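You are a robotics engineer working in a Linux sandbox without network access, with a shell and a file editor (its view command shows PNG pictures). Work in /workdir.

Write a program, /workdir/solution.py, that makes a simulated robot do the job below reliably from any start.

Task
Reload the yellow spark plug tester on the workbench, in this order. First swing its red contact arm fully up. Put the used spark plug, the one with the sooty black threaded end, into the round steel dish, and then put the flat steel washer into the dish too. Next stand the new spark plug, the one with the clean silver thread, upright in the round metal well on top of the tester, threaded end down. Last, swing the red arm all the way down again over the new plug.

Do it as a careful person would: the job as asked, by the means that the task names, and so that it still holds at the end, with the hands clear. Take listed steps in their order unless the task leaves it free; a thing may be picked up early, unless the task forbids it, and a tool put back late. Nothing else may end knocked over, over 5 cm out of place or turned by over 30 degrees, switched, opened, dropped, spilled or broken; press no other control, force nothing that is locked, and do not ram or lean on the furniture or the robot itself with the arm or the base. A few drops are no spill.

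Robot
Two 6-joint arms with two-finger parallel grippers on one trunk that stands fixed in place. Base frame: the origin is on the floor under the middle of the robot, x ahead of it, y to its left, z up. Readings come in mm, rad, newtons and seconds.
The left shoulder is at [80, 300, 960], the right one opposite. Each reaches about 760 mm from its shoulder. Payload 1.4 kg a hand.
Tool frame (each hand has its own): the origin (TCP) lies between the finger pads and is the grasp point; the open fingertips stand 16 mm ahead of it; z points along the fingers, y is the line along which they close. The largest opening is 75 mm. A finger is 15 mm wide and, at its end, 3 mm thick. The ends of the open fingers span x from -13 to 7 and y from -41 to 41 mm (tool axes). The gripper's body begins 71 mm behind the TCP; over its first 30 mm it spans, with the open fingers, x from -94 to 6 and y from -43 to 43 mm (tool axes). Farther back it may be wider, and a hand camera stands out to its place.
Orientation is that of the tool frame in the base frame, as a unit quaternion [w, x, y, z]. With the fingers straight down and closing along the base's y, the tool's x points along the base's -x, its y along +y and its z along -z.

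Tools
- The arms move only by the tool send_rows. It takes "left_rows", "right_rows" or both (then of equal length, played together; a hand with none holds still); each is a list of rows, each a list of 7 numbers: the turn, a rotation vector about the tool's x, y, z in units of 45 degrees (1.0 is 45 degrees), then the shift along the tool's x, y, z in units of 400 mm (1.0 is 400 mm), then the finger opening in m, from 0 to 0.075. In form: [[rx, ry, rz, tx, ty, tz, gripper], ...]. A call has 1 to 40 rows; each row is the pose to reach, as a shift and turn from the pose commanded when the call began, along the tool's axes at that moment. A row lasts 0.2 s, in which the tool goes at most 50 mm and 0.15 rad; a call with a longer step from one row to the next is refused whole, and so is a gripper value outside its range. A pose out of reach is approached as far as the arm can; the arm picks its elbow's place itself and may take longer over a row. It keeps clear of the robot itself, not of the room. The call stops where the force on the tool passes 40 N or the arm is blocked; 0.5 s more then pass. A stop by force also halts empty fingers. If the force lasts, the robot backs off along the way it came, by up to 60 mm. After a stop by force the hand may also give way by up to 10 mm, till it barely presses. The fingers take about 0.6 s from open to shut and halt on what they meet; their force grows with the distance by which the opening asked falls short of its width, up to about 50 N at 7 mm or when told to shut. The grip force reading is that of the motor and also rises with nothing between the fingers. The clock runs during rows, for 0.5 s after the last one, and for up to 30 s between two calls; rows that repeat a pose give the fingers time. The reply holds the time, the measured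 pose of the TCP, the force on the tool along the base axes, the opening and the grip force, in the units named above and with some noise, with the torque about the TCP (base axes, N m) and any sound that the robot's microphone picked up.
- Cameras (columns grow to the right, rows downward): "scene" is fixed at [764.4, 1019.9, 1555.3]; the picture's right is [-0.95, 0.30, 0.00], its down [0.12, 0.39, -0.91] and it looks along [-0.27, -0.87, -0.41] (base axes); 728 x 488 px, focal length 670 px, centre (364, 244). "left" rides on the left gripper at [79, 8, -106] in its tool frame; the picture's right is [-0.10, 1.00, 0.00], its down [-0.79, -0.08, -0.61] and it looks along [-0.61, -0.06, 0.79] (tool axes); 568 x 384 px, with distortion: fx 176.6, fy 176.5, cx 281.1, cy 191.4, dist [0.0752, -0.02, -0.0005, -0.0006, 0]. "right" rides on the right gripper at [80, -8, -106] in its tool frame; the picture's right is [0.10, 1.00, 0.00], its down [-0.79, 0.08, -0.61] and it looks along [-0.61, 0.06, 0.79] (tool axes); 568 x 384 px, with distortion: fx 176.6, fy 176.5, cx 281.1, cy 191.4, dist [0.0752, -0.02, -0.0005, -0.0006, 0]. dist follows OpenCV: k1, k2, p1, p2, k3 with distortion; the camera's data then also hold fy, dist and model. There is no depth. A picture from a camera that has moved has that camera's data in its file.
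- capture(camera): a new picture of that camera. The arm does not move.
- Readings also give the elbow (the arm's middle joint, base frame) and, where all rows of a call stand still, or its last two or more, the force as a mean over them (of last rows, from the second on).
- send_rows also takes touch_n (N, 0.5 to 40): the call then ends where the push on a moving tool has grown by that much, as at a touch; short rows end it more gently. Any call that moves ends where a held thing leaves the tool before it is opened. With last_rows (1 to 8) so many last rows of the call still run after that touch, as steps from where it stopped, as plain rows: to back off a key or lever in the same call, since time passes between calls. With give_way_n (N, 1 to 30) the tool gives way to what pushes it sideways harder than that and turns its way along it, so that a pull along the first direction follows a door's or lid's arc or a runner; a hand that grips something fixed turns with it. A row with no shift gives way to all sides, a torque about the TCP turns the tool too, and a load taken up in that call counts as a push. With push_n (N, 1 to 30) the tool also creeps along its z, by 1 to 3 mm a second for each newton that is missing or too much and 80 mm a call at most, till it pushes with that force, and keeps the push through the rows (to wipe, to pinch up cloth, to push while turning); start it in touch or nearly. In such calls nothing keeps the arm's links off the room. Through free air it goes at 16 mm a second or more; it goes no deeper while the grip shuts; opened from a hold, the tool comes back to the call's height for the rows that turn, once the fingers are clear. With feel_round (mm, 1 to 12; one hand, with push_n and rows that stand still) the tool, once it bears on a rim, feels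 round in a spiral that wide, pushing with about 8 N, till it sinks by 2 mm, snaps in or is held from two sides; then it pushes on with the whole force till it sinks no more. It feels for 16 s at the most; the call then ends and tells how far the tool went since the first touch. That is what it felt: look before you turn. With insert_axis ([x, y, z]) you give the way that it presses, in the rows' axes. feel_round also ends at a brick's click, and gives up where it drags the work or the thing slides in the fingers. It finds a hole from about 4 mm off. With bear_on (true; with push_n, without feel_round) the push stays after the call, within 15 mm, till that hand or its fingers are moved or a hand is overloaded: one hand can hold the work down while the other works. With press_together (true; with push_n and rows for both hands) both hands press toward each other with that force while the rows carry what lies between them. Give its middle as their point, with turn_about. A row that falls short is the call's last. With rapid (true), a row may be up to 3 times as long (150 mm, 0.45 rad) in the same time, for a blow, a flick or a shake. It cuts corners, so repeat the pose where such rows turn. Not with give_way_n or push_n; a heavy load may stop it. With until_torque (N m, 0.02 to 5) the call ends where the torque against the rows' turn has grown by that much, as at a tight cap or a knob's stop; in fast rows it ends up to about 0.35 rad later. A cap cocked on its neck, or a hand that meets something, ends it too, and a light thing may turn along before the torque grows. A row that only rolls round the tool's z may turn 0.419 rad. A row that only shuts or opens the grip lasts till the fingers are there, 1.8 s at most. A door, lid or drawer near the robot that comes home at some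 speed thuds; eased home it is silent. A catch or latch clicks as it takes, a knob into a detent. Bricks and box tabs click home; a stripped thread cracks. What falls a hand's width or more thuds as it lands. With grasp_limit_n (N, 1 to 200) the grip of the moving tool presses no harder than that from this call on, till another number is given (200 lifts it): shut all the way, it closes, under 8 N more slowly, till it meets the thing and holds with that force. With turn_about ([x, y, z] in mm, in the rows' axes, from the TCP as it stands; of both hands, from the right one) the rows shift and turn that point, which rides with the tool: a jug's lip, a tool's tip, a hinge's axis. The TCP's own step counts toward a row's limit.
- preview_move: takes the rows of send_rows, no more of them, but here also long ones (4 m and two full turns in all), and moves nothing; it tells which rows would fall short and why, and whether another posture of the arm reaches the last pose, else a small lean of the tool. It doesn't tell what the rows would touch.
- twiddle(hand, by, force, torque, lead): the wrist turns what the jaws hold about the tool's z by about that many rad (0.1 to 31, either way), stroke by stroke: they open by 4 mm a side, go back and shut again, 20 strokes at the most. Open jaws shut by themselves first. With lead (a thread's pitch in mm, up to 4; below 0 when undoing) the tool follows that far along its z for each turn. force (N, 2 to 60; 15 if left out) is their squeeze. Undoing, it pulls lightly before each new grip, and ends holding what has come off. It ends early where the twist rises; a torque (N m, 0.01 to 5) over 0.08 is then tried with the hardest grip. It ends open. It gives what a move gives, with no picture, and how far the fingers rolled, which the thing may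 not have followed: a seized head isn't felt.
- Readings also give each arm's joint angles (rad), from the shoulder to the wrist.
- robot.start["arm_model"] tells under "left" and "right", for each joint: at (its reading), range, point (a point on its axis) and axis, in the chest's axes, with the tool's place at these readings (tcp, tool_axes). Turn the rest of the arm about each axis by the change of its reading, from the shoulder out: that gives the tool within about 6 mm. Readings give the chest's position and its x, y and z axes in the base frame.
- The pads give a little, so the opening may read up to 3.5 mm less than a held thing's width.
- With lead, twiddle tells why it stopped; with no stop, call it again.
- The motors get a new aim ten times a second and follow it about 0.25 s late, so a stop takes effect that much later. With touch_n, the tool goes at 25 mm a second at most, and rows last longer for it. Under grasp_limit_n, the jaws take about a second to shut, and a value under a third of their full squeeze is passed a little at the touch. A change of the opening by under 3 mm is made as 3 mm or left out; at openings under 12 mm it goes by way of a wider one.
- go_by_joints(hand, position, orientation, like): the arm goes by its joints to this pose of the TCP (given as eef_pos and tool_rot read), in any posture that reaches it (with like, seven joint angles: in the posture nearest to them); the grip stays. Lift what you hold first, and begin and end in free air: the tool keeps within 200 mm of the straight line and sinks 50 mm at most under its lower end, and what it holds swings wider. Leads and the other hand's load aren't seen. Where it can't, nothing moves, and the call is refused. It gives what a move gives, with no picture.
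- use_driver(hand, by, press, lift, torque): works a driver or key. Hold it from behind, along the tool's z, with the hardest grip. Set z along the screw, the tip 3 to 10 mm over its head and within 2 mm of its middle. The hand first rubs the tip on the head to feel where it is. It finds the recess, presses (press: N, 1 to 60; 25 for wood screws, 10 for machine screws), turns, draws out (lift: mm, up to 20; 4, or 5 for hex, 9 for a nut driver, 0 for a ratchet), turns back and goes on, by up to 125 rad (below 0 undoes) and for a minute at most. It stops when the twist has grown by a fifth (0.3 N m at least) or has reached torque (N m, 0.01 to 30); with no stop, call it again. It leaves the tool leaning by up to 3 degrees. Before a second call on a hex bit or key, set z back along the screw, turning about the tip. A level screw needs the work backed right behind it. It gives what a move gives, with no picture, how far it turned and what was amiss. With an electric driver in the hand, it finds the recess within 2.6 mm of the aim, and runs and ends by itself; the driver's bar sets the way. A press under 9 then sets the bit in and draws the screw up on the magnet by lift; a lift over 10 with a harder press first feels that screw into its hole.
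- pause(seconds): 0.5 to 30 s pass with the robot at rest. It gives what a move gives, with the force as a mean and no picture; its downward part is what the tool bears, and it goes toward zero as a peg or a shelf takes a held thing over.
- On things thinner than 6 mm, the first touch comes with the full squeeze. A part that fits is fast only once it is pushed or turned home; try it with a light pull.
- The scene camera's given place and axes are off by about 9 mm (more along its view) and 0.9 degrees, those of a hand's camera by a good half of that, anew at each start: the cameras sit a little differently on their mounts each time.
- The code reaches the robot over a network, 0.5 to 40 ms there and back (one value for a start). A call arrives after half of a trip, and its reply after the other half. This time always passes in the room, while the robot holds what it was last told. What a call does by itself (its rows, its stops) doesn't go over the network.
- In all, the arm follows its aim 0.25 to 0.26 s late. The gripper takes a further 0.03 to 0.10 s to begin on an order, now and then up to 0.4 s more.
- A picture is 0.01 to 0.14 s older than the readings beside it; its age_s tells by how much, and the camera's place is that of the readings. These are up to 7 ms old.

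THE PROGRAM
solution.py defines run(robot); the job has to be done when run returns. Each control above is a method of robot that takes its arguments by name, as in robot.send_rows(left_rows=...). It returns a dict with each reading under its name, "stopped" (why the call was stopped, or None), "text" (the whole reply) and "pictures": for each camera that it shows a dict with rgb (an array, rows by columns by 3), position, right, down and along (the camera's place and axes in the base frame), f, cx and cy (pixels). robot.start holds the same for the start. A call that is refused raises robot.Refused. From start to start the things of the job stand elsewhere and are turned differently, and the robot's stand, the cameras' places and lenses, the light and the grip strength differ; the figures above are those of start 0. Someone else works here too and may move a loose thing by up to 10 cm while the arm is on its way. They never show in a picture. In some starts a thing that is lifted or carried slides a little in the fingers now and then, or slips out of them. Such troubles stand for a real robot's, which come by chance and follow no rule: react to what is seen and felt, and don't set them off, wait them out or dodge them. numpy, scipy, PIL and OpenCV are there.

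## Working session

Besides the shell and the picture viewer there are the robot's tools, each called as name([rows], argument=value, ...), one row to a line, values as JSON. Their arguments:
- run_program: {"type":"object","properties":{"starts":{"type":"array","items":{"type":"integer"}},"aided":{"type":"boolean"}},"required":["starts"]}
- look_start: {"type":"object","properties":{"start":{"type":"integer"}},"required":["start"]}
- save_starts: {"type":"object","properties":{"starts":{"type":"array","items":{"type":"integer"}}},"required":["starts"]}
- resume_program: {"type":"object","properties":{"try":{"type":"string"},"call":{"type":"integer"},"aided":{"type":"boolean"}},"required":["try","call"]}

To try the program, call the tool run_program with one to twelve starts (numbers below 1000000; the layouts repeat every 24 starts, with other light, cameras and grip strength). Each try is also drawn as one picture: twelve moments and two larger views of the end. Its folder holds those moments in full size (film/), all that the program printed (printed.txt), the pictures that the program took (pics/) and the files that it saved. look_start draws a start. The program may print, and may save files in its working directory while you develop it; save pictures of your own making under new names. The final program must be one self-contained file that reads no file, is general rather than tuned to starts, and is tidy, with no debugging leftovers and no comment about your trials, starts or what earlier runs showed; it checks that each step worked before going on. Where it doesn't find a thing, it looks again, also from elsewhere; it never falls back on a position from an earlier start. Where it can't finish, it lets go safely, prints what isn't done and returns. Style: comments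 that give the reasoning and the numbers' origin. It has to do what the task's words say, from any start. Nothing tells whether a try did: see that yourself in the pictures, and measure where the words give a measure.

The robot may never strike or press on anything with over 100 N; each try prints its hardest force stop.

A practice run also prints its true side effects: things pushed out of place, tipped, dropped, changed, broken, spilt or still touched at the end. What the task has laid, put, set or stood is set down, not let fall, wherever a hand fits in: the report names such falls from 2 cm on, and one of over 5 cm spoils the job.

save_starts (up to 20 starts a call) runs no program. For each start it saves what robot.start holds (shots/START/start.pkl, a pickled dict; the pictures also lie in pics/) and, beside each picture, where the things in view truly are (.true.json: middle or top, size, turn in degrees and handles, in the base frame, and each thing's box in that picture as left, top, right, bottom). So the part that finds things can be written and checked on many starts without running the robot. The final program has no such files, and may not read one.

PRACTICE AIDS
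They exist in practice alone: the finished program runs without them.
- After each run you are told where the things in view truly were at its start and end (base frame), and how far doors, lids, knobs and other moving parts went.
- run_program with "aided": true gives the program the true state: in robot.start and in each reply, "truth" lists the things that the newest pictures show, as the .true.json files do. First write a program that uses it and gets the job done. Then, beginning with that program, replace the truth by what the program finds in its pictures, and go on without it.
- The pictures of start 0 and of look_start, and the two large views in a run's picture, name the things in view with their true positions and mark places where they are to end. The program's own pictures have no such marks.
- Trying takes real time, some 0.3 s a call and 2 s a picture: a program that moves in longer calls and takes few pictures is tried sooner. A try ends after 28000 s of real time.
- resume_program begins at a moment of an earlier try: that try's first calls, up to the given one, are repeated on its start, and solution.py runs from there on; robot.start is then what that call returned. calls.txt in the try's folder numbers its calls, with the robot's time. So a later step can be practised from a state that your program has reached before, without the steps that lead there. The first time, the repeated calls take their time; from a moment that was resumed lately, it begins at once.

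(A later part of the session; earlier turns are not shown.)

```bash
cd /workdir && cat src/p7_job.py
```

```text
# ---- The job -----------------------------------------------------------------------------------
HOVER = 55.0        # how far above its work a hand stops to look
KNOB_OPENING = 38.0
KNOB_GRIP = np.array([-3.0, 0.0, 4.0])      # where the knob's middle is held, in the tool frame


def way_up(axes):
    """The steepest way that keeps a thing midway between the fingers, and so in sight."""
    return unit(UP - times(axes[..., 2, 1], axes[..., 1]))


def ways_round(thing, axes):
    """A thing is round, so a grip on it may be turned about its axis. Gives the grip's frames
    in the room, shaped (axis, way, 3, 3), and what each way costs."""
    if abs(axes[0, 2]) < 0.5:
        # Beyond 45 degrees the upper finger would hardly reach past a lying plug's axis.
        leans = np.arange(-45, 46, 7.5) * DEG
        level = tool_axes(np.arctan2(axes[:, 1], axes[:, 0]) + np.pi, 0.0)
        return level[:, None] @ turn(times(leans, EYE[0])), (leans / (25 * DEG)) ** 2
    azimuths = np.arange(-75, 76, 7.5) * DEG
    frames = tool_axes(azimuths, np.pi / 2 if isinstance(thing, Plug) else 0.0)
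    return np.broadcast_to(frames, (len(axes),) + frames.shape), 0.3 * azimuths ** 2


class Job(Bench):
    def __init__(self, robot):
        super().__init__(robot)
        self.spoilt = []    # tool poses at which something went wrong, to be shunned thereafter
        self.lever_touched = False      # since it was last seen

    # -- Choosing grips
    def work_poses(self, arm, thing, grip, middles, axes):
        """For each resting pose of a thing, the best tool pose for this grip, and its cost."""
        frames, costs = ways_round(thing, axes)
        turns = frames @ grip.T
        seat = arm.hold[0] if arm.held else thing.seat(grip, turns[0])
        places = middles[:, None] - apply(turns, seat)
        if isinstance(thing, Plug) and not arm.held:    # near the fingertips, it may swing round
            costs = costs + (np.maximum(seat[:, 2] - 7, 0) / 2) ** 2
        # With open fingers, the hand has to be higher if it leans sideways.
        opening = thing.width + 16 if arm.held else thing.opening
        floor = np.where(np.abs(axes[:, 2]) < 0.5, middles[:, 2] - thing.height, 0)[:, None]
        rise = np.maximum(floor + tip_depth(turns, opening) - places[..., 2], 0)
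        opened = places + times(rise, UP)
        room = np.minimum(joint_room(arm.joints_for(places, turns)),
                          joint_room(arm.joints_for(opened + HOVER * way_up(turns), turns)))
        usable = room > 0.04
        costs = np.where(usable, costs + (np.maximum(0.14 - room, 0) / 0.05) ** 2, np.inf)
        if usable.any():
            # Lifted off what it stands on, the hand must be free and should have room to spare.
            low, *high = (self.clearance(arm, at[usable] + lift * UP, turns[usable], width,
                                         (thing, self.other(arm))) for at, lift, width in
                          ((opened, 4, opening), (opened, 12, opening), (places, 12, thing.width)))
            cramped = (np.maximum(11 - np.minimum(*high), 0) / 2.5) ** 2
            costs[usable] += np.where(low > 2.5, cramped, np.inf)
        for place, turned in self.spoilt:
            costs += 6 * np.exp(-(norm(places - place) / 25) ** 2
                                - ((turns - turned) ** 2).sum((-2, -1)) / 0.2)
        best = np.arange(len(middles)), costs.argmin(1)
        return costs[best], places[best], turns[best]

    def best_pose(self, arm, thing, grip, middles, axes, extra=0.0):
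        costs, places, turns = self.work_poses(arm, thing, grip, np.atleast_2d(middles),
                                               np.atleast_2d(axes))
        best = (costs + extra).argmin()
        if np.isinf(costs[best]):
            raise Failed(f"the {arm.name} hand can't get there with the {thing.name}")
        dbg('pose', arm.name, 'cost', costs[best], places[best], 'z', turns[best][:, 2] * 10, 'lean', np.arcsin(turns[best][2, 1]) / DEG, 'room', joint_room(arm.joints_for(places[best], turns[best])))  # DBG
        return places[best], turns[best]

    def resting_poses(self, thing, points, yaw_step):
        """A thing lying on each of these points, a plug in all directions: middles, axes and
        the points of its rims."""
        axes = thing.lying_axes(yaw_step)
        rims = np.array([thing.rims(0, axis) for axis in axes])
        at, turned = combinations(range(len(points)), range(len(axes)))
        middles = points[at] + thing.height * UP
        return middles, axes[turned], middles[:, None] + rims[turned]

    def places_in_dish(self, thing):
        """Resting poses on the dish's floor, clear of what lies there, and their costs. If they
        can be, they are in its near half, as the machines at the back may overhang the other."""
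        points = level_grid(self.dish.place, (36, 36), 12, DISH_FLOOR)
        points = points if thing is self.washer else points[:3]
        middles, axes, rims = self.resting_poses(thing, points.reshape(-1, 3), 30)
        room = DISH_FLOOR_RADIUS - norm((rims - self.dish.place)[..., :2]).max(1)
        far = (middles - self.dish.place)[:, 0]
        if thing is self.washer:
            room = np.minimum(room, self.used_plug.distance(rims).min(1) - 4)
            extra = np.maximum(far + 12, 0) / 2
        else:   # to one side, which leaves the other free for the washer
            aside = (rims - self.dish.place)[..., 1]
            extra = np.minimum(aside.max(1), -aside.min(1)) / 6
        costs = extra + (np.maximum(12 - room, 0) / 6) ** 2 + far / 24
        fits = room >= min(3, room.max())
        return middles[fits], axes[fits], costs[fits]

    def places_in_well(self, thing):
        return self.tester.world(WELL + PLUG_HALF * UP)[None], -UP[None], np.zeros(1)

    def places_on_bench(self, thing):
        """Resting poses on bare wood, well away from the bench's edge and from everything."""
        points = level_grid((540, 0), (60, 280), 20, BENCH)[:, ::3].reshape(-1, 3)
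        room = on_map(self.bare_room, points) - 10
        for other in self.things:
            if other.known and other is not thing:
                room = np.minimum(room, other.distance(points))
        costs = (np.maximum(70 - room, 0) / 20) ** 2 + norm(points - thing.place) / 150
        chosen = [i for i in np.argsort(costs) if room[i] > 40][:14]
        middles, axes, _ = self.resting_poses(thing, points[chosen], 22.5)
        return middles, axes, np.repeat(costs[chosen], len(middles) // max(len(chosen), 1))

    def plan(self, thing, goal):
        """Arm and grip with which to take a thing. Where no grip suits both its place and the
        goal, also a resting pose on the bench from which another grip leads on. None if no
        hand can take it where it lies."""
        *stops, stop_costs = self.places_on_bench(thing)
        *ends, end_costs = goal
        choices, first, between, last = [], [], [], []
        for arm in self.arms:
            for grip, cost in thing.grips:
                costs = self.work_poses(arm, thing, grip, np.r_[[thing.place], stops[0]],
                                        np.r_[[thing.axis], stops[1]])[0]
                choices.append((arm, grip))
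                first.append(cost + costs[0])
                between.append(costs[1:])
                last.append(cost + (self.work_poses(arm, thing, grip, *ends)[0] + end_costs).min())
        first, between, last = np.array(first), np.array(between).T, np.array(last)
        if first.min() == np.inf:
            return None
        direct = first + last
        # Laying it down and taking it again is one more chance of a mishap, which costs extra.
        relayed = (first + between).min(1) + (between + last).min(1) + stop_costs + 6
        dbg('plan', thing.name, 'first', first.min(), 'last', last.min(), 'direct', direct.min(), 'relayed', relayed.min(initial=np.inf))  # DBG
        if direct.min() <= relayed.min(initial=1e3):
            return *choices[direct.argmin()], None
        if relayed.min(initial=np.inf) == np.inf:
            raise Failed(f"no hand can bring the {thing.name} there")
        stop = relayed.argmin()
        dbg('stop', stops[0][stop], stops[1][stop])  # DBG
        return *choices[(first + between[stop]).argmin()], (stops[0][stop], stops[1][stop])

    # -- Taking and laying down
    def floor_under(self, point):
        if self.dish.known and self.dish.covers(point):
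            return DISH_FLOOR
        return CASE_TOP if self.tester.covers(point) else BENCH

    @staticmethod
    def standing_on(floor, place, axes, opening):
        """The tool's place over or under the given one at which its lower tip is on the floor."""
        return place * [1, 1, 0] + times(floor + tip_depth(axes, opening), UP)

    @staticmethod
    def press_down(arm, height, pushes):
        """Let the hand bear on what is expected at this height. The force readings are too
        coarse to tell that it does; instead, a growing push no longer lowers the soft arm.
        Gives how much too high the hand stays, and the push."""
        for push in pushes:
            before = arm.pose[0][2] - height
            arm.follow(arm.aim, push=push)
            above = arm.pose[0][2] - height
            dbg('  down', push, before, above, (arm.pose[0] - arm.pose_at(arm.aim)[0])[:2])  # DBG
            if above < -3 or (above < 2 and before - above < 0.7 and push > pushes[0]):
                break
        return above, push

    def touch_down(self, arm, place, axes):
        """Come to a pose in which the hand or its load bears on something below."""
        arm.go_straight(place + 20 * way_up(axes), axes, 8)
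        for height in (12, 9, 7):       # each move makes up for the miss of the one before
            arm.go_straight(place + height * way_up(axes), axes, 4)
            if norm((arm.pose[0] - arm.pose_at(arm.aim)[0])[:2]) < 2:
                break
        arm.go_straight(place, axes, 3, push=0)
        return self.press_down(arm, place[2], (0.7, 1.4, 2.2, 3.0))

    @staticmethod
    def check_hold(arm, thing):
        """The opening reads some mm less than what is held, most so at the fingertips."""
        if not -6 < arm.opening - thing.width < 3:
            raise Failed(f"the {thing.name} isn't properly in the fingers")

    def has_moved(self, thing, view, anywhere=True):
        """How far a thing's ends are from where they were taken to be, or None if unseen."""
        place, axis, likeness = thing.place, thing.axis, thing.likeness_in(view)
        if not self.spot(thing, [view], anywhere and likeness < 0.75) and likeness < 0.6:
            return None
        return norm(thing.place - place) + 20 * norm(thing.axis - axis)

    def take(self, arm, thing, grip):
        """Take a lying thing and lift it. It is looked at from above and again from between the
        open fingers, as someone may shift it in the meantime."""
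        floor = self.floor_under(thing.place)
        dbg('take', thing.name, arm.name, 'grip', np.arcsin(grip[0, 2]) / DEG, grip[1, 1])  # DBG
        place, axes = self.best_pose(arm, thing, grip, thing.place, thing.axis)
        self.spoilt.append((place, axes))       # till the thing is safely lifted
        place = self.standing_on(floor, place, axes, thing.opening)
        self.travel(arm, place + HOVER * way_up(axes), axes, thing.opening)
        moved = self.has_moved(thing, self.look(arm))
        if moved is None or moved > 11:     # a plug seen end on may seem to have moved 10 mm
            thing.known = moved is not None
            raise Failed(f"the {thing.name} isn't where it was")
        place = self.standing_on(floor, thing.place - axes @ thing.seat(grip, axes), axes,
                                 thing.opening)
        above, push = self.touch_down(arm, place, axes)
        if (self.has_moved(thing, self.look(arm), anywhere=False) or 0) > 5 or above > 3.5:
            raise Failed(f"the fingers didn't come down beside the {thing.name}")
        # A leaning hand sinks as it closes, so that its lower tip stays on the floor.
        openings, push = np.arange(thing.opening, thing.width + 2, -4), min(push + 1, 3)
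        arm.trace(self.standing_on(floor, place, axes, openings - 4), axes, openings=openings,
                  push=push, grasp_limit_n=thing.squeeze)
        dbg('  closing', arm.pose[0] - self.standing_on(floor, place, axes, thing.width), turn_vector(arm.pose[1].T @ axes) / DEG)  # DBG
        arm.set_opening(0, push)
        self.check_hold(arm, thing)
        place, axes = arm.pose
        arm.held, arm.grip = thing, grip
        arm.hold = thing.seat(grip, axes), grip[:, 2 if thing is self.washer else 0]
        dbg('closed', arm.opening, 'seat', arm.hold[0], 'seen', (thing.place - place) @ axes, 'tip', place[2] - tip_depth(axes, thing.width) - floor)  # DBG
        arm.go_straight(place + 30 * way_up(axes), axes, 5)
        self.check_hold(arm, thing)
        self.spoilt.pop()

    def roll_down(self, arm, place, axes, gap):
        """Lay a plug flat that hangs thread down and keeps the hand this much too high. The
        thread's end, 40 mm from the grip, is set on its place; the grip swings down round it."""
        tilts = np.linspace(np.arcsin(min((gap + 6) / 40, 1)), 0, 12)
        arc = place + 40 * (times(1 - np.cos(tilts), axes @ arm.grip[:, 0])
                            + times(np.sin(tilts), UP))
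        arm.go_straight(place + (gap + 10) * UP, axes, 5)
        arm.go_straight(arc[0] + 4 * UP, axes, 5)
        arm.trace(arc, axes, push=1)
        return self.press_down(arm, place[2], (1.5, 3, 4.5))[0]

    def lay_down(self, arm, place, axes, most=16):
        """Lower the held thing from above this pose till it or a fingertip bears, and let go
        unless the fingertips are then too high above the floor."""
        thing = arm.held
        floor = self.floor_under(place + axes @ arm.hold[0])
        place = self.standing_on(floor, place, axes, thing.width)
        gap = max(0, -(thing.rims(*arm.hold) @ axes[2]).min() - 1 - tip_depth(axes, thing.width))
        gap += self.touch_down(arm, place + gap * UP, axes)[0]
        if gap > 12 and isinstance(thing, Plug):
            dbg('roll', gap)  # DBG
            gap = self.roll_down(arm, place, axes, gap)
        dbg('let go at', gap)  # DBG
        if gap > most:
            self.spoilt.append((place, axes))
            raise Failed(f"something is in the way of the {thing.name}")
        # Without the push, the fingers don't drag the dish along as they part.
        openings = thing.width + np.array([-8, -8, 0, 4, 8, 12, 16])
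        arm.held = None
        arm.trace(self.standing_on(floor + gap, place, axes, np.maximum(openings, thing.width)),
                  axes, openings=openings, push=0)
        thing.place = np.r_[thing.place[:2], floor + thing.height]
        thing.axis = UP if thing is self.washer else axes @ arm.grip[:, 0]
        place = self.standing_on(floor, place, axes, openings[-1])
< truncated lines 258-316 >
...t()
            plan = self.plan(thing, places(thing))
            if plan is None:
                self.drag_free(thing)
                continue
            arm, grip, stop = plan
            self.park(self.other(arm))
            self.take(arm, thing, grip)
            if stop is None:
                return arm
            self.lay_on_bench(arm, *stop)
            arm.set_opening(thing.opening + 10)
            if not self.spot(thing, [self.look(arm)]):
                self.find(thing)
        raise Failed(f"the {thing.name} doesn't come to lie as it should")

    def carry_over_dish(self, arm, place, axes):
        """Bring the held thing above this pose in the dish. Where there is room, it comes in
        level, 16 mm over the rim, so that it has only a short way to fall should it slip."""
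        place = place + (self.dish.place[2] + 16 - DISH_FLOOR) * np.r_[way_up(axes)[:2], 1]
        gates = circle(self.dish.place, UP, DISH_RADIUS + 15, 24) - axes @ arm.hold[0]
        gates[:, 2] = place[2]
        ways = np.linspace(gates, place, 12)
        gates = gates[(joint_room(arm.joints_for(ways, axes)).min(0) > 0.01)
                      & (self.clearance(arm, ways, axes, arm.opening).min(0) > 8)]
        if len(gates) and not self.dish.covers(arm.held.place):
            self.travel(arm, gates[norm(gates - arm.pose[0]).argmin()], axes)
            arm.go_straight(place, axes, 12)
        else:
            self.travel(arm, place, axes)

    def put_in_dish(self, thing):
        for sought in (self.dish, thing):
            if not sought.known:
                self.find(sought)
        if self.is_in_dish(thing):
            return
        arm = self.fetch(thing, self.places_in_dish)
        for _ in range(4):      # till the dish is seen to stand where the hand expects it
            place, axes = self.best_pose(arm, thing, arm.grip, *self.places_in_dish(thing))
            self.carry_over_dish(arm, place, axes)
            before = self.dish.place
            moved = self.has_moved(self.dish, self.look(arm))
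            self.dish.known = moved is not None
            if not self.dish.known or moved < 9:
                break
        if not self.dish.known or moved >= 9:
            raise Failed("the dish isn't where it was")
        self.lay_down(arm, place + self.dish.place - before, axes)
        arm.set_opening(OPEN - 15)
        # It was let go on the floor of the dish. Unless it is seen there, that counts only if
        # the dish hasn't moved meanwhile.
        view = self.look(arm)
        moved = self.has_moved(self.dish, view)
        self.dish.known = moved is not None
        thing.known = self.dish.known and (self.spot(thing, [view]) or moved < 12)
        if not self.is_in_dish(thing):
            raise Failed(f"the {thing.name} isn't seen in the dish")

    # -- The well
    def measure_hold(self, arm):
        """Correct the held plug's pose in the fingers from the pictures of both hands."""
        views = [self.look(hand).without(self.tester.bodies()[2:3]) for hand in self.arms]
        place, axes = arm.pose
        score, hold, swing = arm.held.hold_in(views, place, axes, arm.hold)
        dbg('hold', np.r_[(hold[0] - arm.hold[0])[0], swing / DEG, (hold[0] - arm.hold[0])[2]], score, 'off', LOG.off(self, arm.held, place + axes @ hold[0]), 'tilt', np.arccos(-(axes @ hold[1])[2]) / DEG)  # DBG
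        if score < 0.24:    # wrong poses reach 0.2, right ones about 0.4
            raise Failed(f"the {arm.held.name} isn't seen as it should sit in the fingers")
        arm.hold, arm.grip = hold, turn(swing * EYE[1]) @ arm.grip

    def insert(self, arm):
        """Put the held plug into the well while the other hand watches from the side."""
        def pose():
            return self.best_pose(arm, plug, arm.grip, *self.places_in_well(plug))

        plug, helper = arm.held, self.other(arm)
        place, axes = pose()
        # It is first looked at a little short of the well, where it can't hit the post.
        self.travel(arm, place + (WELL_DEPTH + 20) * UP - 16 * axes[:, 2], axes)
        side = axes[:, 1] * np.sign(axes[:, 1] @ (helper.foot - place))
        self.watch(helper, ball(place + 22 * UP, 45), side + 0.5 * UP)
        for _ in range(3):
            for gap in (20, 8):
                self.measure_hold(arm)
                place, axes = pose()
                arm.go_straight(place + (WELL_DEPTH + gap - 10) * UP, axes, 4)
            arm.go_straight(place, axes, 2.5, push=0)
            # Each of its shoulders may catch on the rim, and drops in as the hand circles.
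            angles = np.arange(1, 25) * 30 * DEG
            circling = times(np.minimum(np.minimum(angles, angles[-1] - angles) / 2, 1),
                             heading(angles))
            for radius, enough in ((2.5, 2), (4, 5), (5.5, 9)):
                dbg('circle', radius, arm.pose[0] - place)  # DBG
                if arm.pose[0][2] - place[2] > enough:
                    arm.trace(place + radius * circling, axes, push=1.5)
            if arm.pose[0][2] - place[2] < 9:
                break
            arm.go_straight(place + (WELL_DEPTH + 20) * UP, axes, 4)
        else:
            raise Failed("the new plug doesn't go into the well")
        # Its seat is tight for the last 4 mm. The readings also sink by 0.3 mm per N of push and
        # may be 3 mm off, so a harder push follows the first one that seems to have done it.
        arm.held, heights = None, []
        for push in (5, 8, 11, 14, 17, 20):
            arm.follow(arm.aim, push=push)
            heights.append(arm.pose[0][2] + 0.3 * push - place[2])
            self.look(helper); dbg('press', push, heights[-1], 'true', LOG.truth.get('new spark plug', {}).get('centre', [0])[-1])  # DBG
            if len(heights) > 1 and max(heights[-2:]) < 0:
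                break
        arm.follow([arm.aim] * 9, [0, 0, 0, 0, 13, 17, 22, 30, 40], push=0)
        arm.go_straight(place - 45 * axes[:, 2], axes, 6)
        self.park(arm)

    def is_in_well(self, plug):
        """If the plug was last known to hang thread down over the tester, look whether it now
        stands in the well; from the well's end of the case, it has paint behind it."""
        if plug.axis[2] > -0.8 or not self.tester.covers(plug.place):
            return False
        plug.place, plug.known = self.places_in_well(plug)[0][0], True      # to keep clear of it
        arm = self.arms_along_tester()[0]
        self.park(self.other(arm))
        # One picture can't tell it from a plug that leans behind the well.
        verdicts = []
        for direction in ([1, -0.2, 0.95], [1, 0.55, 0.95], [1, -0.55, 1.3], [1, -0.9, 1.6]):
            view = self.watch(arm, ball(plug.place, 35), self.tester.axes @ direction)
            verdicts.append(self.tester.has_plug_in(view))
            if 2 in (verdicts.count(True), verdicts.count(False)):
                break
        plug.known = verdicts.count(True) > verdicts.count(False)
        dbg('in well', verdicts, LOG.off(self, plug, plug.place))  # DBG
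        return plug.known

    def stand_in_well(self):
        if not self.is_in_well(self.new_plug):
            self.insert(self.fetch(self.new_plug, self.places_in_well))
            if not self.is_in_well(self.new_plug):
                raise Failed("the new plug isn't seen in the well")

    # -- The lever
    def knob_poses(self, arm, angles):
        """Tool poses that hold the knob at these angles, and the least room of the joints. The
        pads close along the hinge, so the knob can turn between them."""
        azimuth = self.tester.yaw + np.pi / 2
        down, up = combinations(np.arange(50, 81, 5) * DEG, np.arange(60, 96, 5) * DEG)
        axes = tool_axes(azimuth, down[:, None] + np.outer(up - down, angles / LEVER_UP))
        places = self.tester.on_lever(angles) - axes @ KNOB_GRIP
        room = np.minimum(joint_room(arm.joints_for(places, axes)),
                          joint_room(arm.joints_for(places - 45 * axes[..., 2], axes))).min(1)
        # Given room enough, the hand is to turn little and to come at a slant from above.
        merits = np.minimum(room, 0.09) - 0.03 * np.abs(up - down) - 0.06 * np.abs(down - 1.1)
        best = merits.argmax()
        dbg('knob', arm.name, down[best] / DEG, up[best] / DEG, room[best])  # DBG
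        return places[best], axes[best], room[best]

    def swing_lever(self, goal):
        # The swing eases in and out. It ends a degree short, since the arm is stiff along its
        # reach and would shove the light tester if it went past the upper stop.
        tester = self.tester
        shares = (1 - np.cos(np.linspace(0, np.pi, 38))) / 2
        angles = tester.lever + shares * (goal - DEG - tester.lever)
        arm, (places, axes, room) = max(((arm, self.knob_poses(arm, angles)) for arm in self.arms),
                                        key=lambda choice: choice[1][2])
        if room < 0:
            raise Failed("the red arm is out of reach")
        self.park(self.other(arm))
        self.travel(arm, places[0] - 45 * axes[0, :, 2], axes[0], KNOB_OPENING)
        self.look(arm)
        if self.tester is not tester:
            raise Failed("the tester isn't where it was")
        self.lever_touched = True
        for short in (15, 0):
            arm.go_straight(places[0] - short * axes[0, :, 2], axes[0], 6)
        arm.set_opening(0, grasp_limit_n=10)
        arm.set_opening(0)
        dbg('knob grip', arm.opening, arm.pose[0] - places[0])  # DBG
        if not 2 * KNOB_RADIUS - 4.5 < arm.opening < 2 * KNOB_RADIUS + 3:
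            raise Failed("the fingers missed the red arm's knob")
        try:
            arm.trace(places, axes, push=0)
        finally:    # if the hand was stopped on the way, so was the lever
            tester.lever = angles[norm(places - arm.pose[0]).argmin()]
        if goal == LEVER_DOWN:      # against the catch and the pads' friction on the knob
            harder = 2 if angles[0] < 25 * DEG else 1       # it was pressed in vain before
            self.press_down(arm, places[-1, 2] - 2, harder * np.array([1.5, 3, 5, 7.5, 10]))
        dbg('swung', arm.opening, arm.pose[0] - places[-1])  # DBG
        arm.follow([arm.aim] * 4, [0, 0, 0, KNOB_OPENING], push=0)
        arm.go_straight(places[-1] - 45 * axes[-1, :, 2], axes[-1], 8)
        self.park(arm)

    def measure_lever(self):
        """Look at the lever, and at the tester too, as that may have slid under the hand."""
        directions = [[0.8, -0.7, 0.7], [-0.8, -0.7, 0.7], [1, 0, 0.6], [-1, -0.2, 1]]
        for arm, direction in zip(2 * self.arms_along_tester(), directions):
            tester = self.tester
            points = np.r_[tester.bodies()[0], tester.on_lever(tester.lever, np.arange(0, 91, 15))]
            self.park(self.other(arm))
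            view = self.watch(arm, points, tester.axes @ direction, touched=True)
            angle = self.tester.lever_in(view)
            dbg('lever seen', angle and angle / DEG, LOG.truth.get('tester contact arm', {}).get('now'))  # DBG
            if angle is not None:
                self.tester.lever, self.lever_touched = np.clip(angle, LEVER_DOWN, LEVER_UP), False
                return
        raise Failed("the red arm isn't to be seen")

    def lever_is_at(self, stop):
        """Pictures tell the lever's angle to 3 degrees when it is up and to 1 when it is down.
        There it rests 2 degrees below level if the plug is home, and higher if not."""
        if self.lever_touched:
            self.measure_lever()
        return abs(self.tester.lever - stop) < (5 if stop == LEVER_UP else 1) * DEG

    def set_lever(self, stop):
        if not self.lever_is_at(stop):
            self.swing_lever(stop)
            if not self.lever_is_at(stop):
                raise Failed("the red arm isn't at its stop")

    # -- Mishaps
    def back_off(self, arm):
        """Leave close quarters by the way that has the most room."""
        place, axes = arm.pose
        if self.clearance(arm, place, axes, arm.opening) > 20:
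            return
        ways = unit([UP, UP - axes[:, 2], -axes[:, 2], UP - EYE[0]])
        places = place + np.arange(10, 51, 10)[:, None, None] * ways
        room = self.clearance(arm, places, axes, arm.opening).clip(None, 20).sum(0)
        reachable = joint_room(arm.joints_for(places, axes)).min(0) > -0.03
        arm.trace(places[:, np.where(reachable, room, -np.inf).argmax()], axes)

    def put_back(self, arm):
        """Lay what a hand holds on the bench. A plug may have turned so far in the fingers that
        no pose lays it flat; then the nearest grip that works stands in for the true one."""
        thing = arm.held
        *resting, extra = self.places_on_bench(thing)
        self.park(self.other(arm))
        arm.grip = min([arm.grip] + [grip for grip, _ in thing.grips], key=lambda grip: (
            30 * norm(turn_vector(grip.T @ arm.grip))
            + (self.work_poses(arm, thing, grip, *resting)[0] + extra).min(initial=np.inf)))
        self.lay_on_bench(arm, *resting, extra)
        thing.known = False

    def recover(self):
        """Free both hands after a mishap."""
        for arm in self.arms:
            if arm.held:
                arm.set_opening(0)
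            if not arm.held and arm.asked_opening < 25:
                arm.set_opening(arm.opening + 22)
            self.back_off(arm)
        for arm in self.arms:
            if arm.held:
                self.put_back(arm)

    def finish(self):
        self.recover()
        for arm in self.arms:
            self.park(arm)

    def manages(self, name, step, tries=20):
        """Do a step, anew after each mishap; tells whether it came to its end."""
        for done_before in range(tries):
            try:
                if done_before:
                    self.recover()
                step()
                return True
            except Exception as trouble:    # the hands are to be freed after the unforeseen too
                print(f"Trying to {name}: {trouble}.")
                if not isinstance(trouble, Failed): import traceback; print('CRASH', traceback.format_exc())  # DBG
        return False


def run(robot):
    job = Job(robot)
    steps = [("look the bench over", job.survey),
             ("swing the red arm up", lambda: job.set_lever(LEVER_UP)),
             ("put the used plug into the dish", lambda: job.put_in_dish(job.used_plug)),
             ("put the washer into the dish", lambda: job.put_in_dish(job.washer)),
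             ("stand the new plug in the well", job.stand_in_well),
             ("swing the red arm down", lambda: job.set_lever(LEVER_DOWN))]
    while steps and job.manages(*steps[0]):
        steps.pop(0)
    left_over = [name for name, _ in steps]
    if not job.manages("get the hands clear", job.finish):
        left_over.append("get the hands clear")
    print("Not done: " + ", ".join(left_over) + "." if left_over else "The tester is reloaded.")
```

```bash
cd /workdir && python3 - <<'E'
import cv2, numpy as np
L=[(2017,'101'),(2018,'118'),(2019,'099'),(2020,'124'),(2023,'099')]
ims=[]
for s,n in L:
    im=cv2.imread(f'runs/035_start{s}/pics/{n}_right.png')
    c=im[100:290,170:400]
    c=cv2.resize(c,None,fx=2.2,fy=2.2,interpolation=cv2.INTER_CUBIC)
    cv2.putText(c,str(s),(5,20),0,0.7,(0,255,255),2)
    ims.append(c)
ims.append(np.zeros_like(ims[0]))
cv2.imwrite('/tmp/wash5.png',np.vstack([np.hstack(ims[:3]),np.hstack(ims[3:])]))
E
```

```text
(no output)
```

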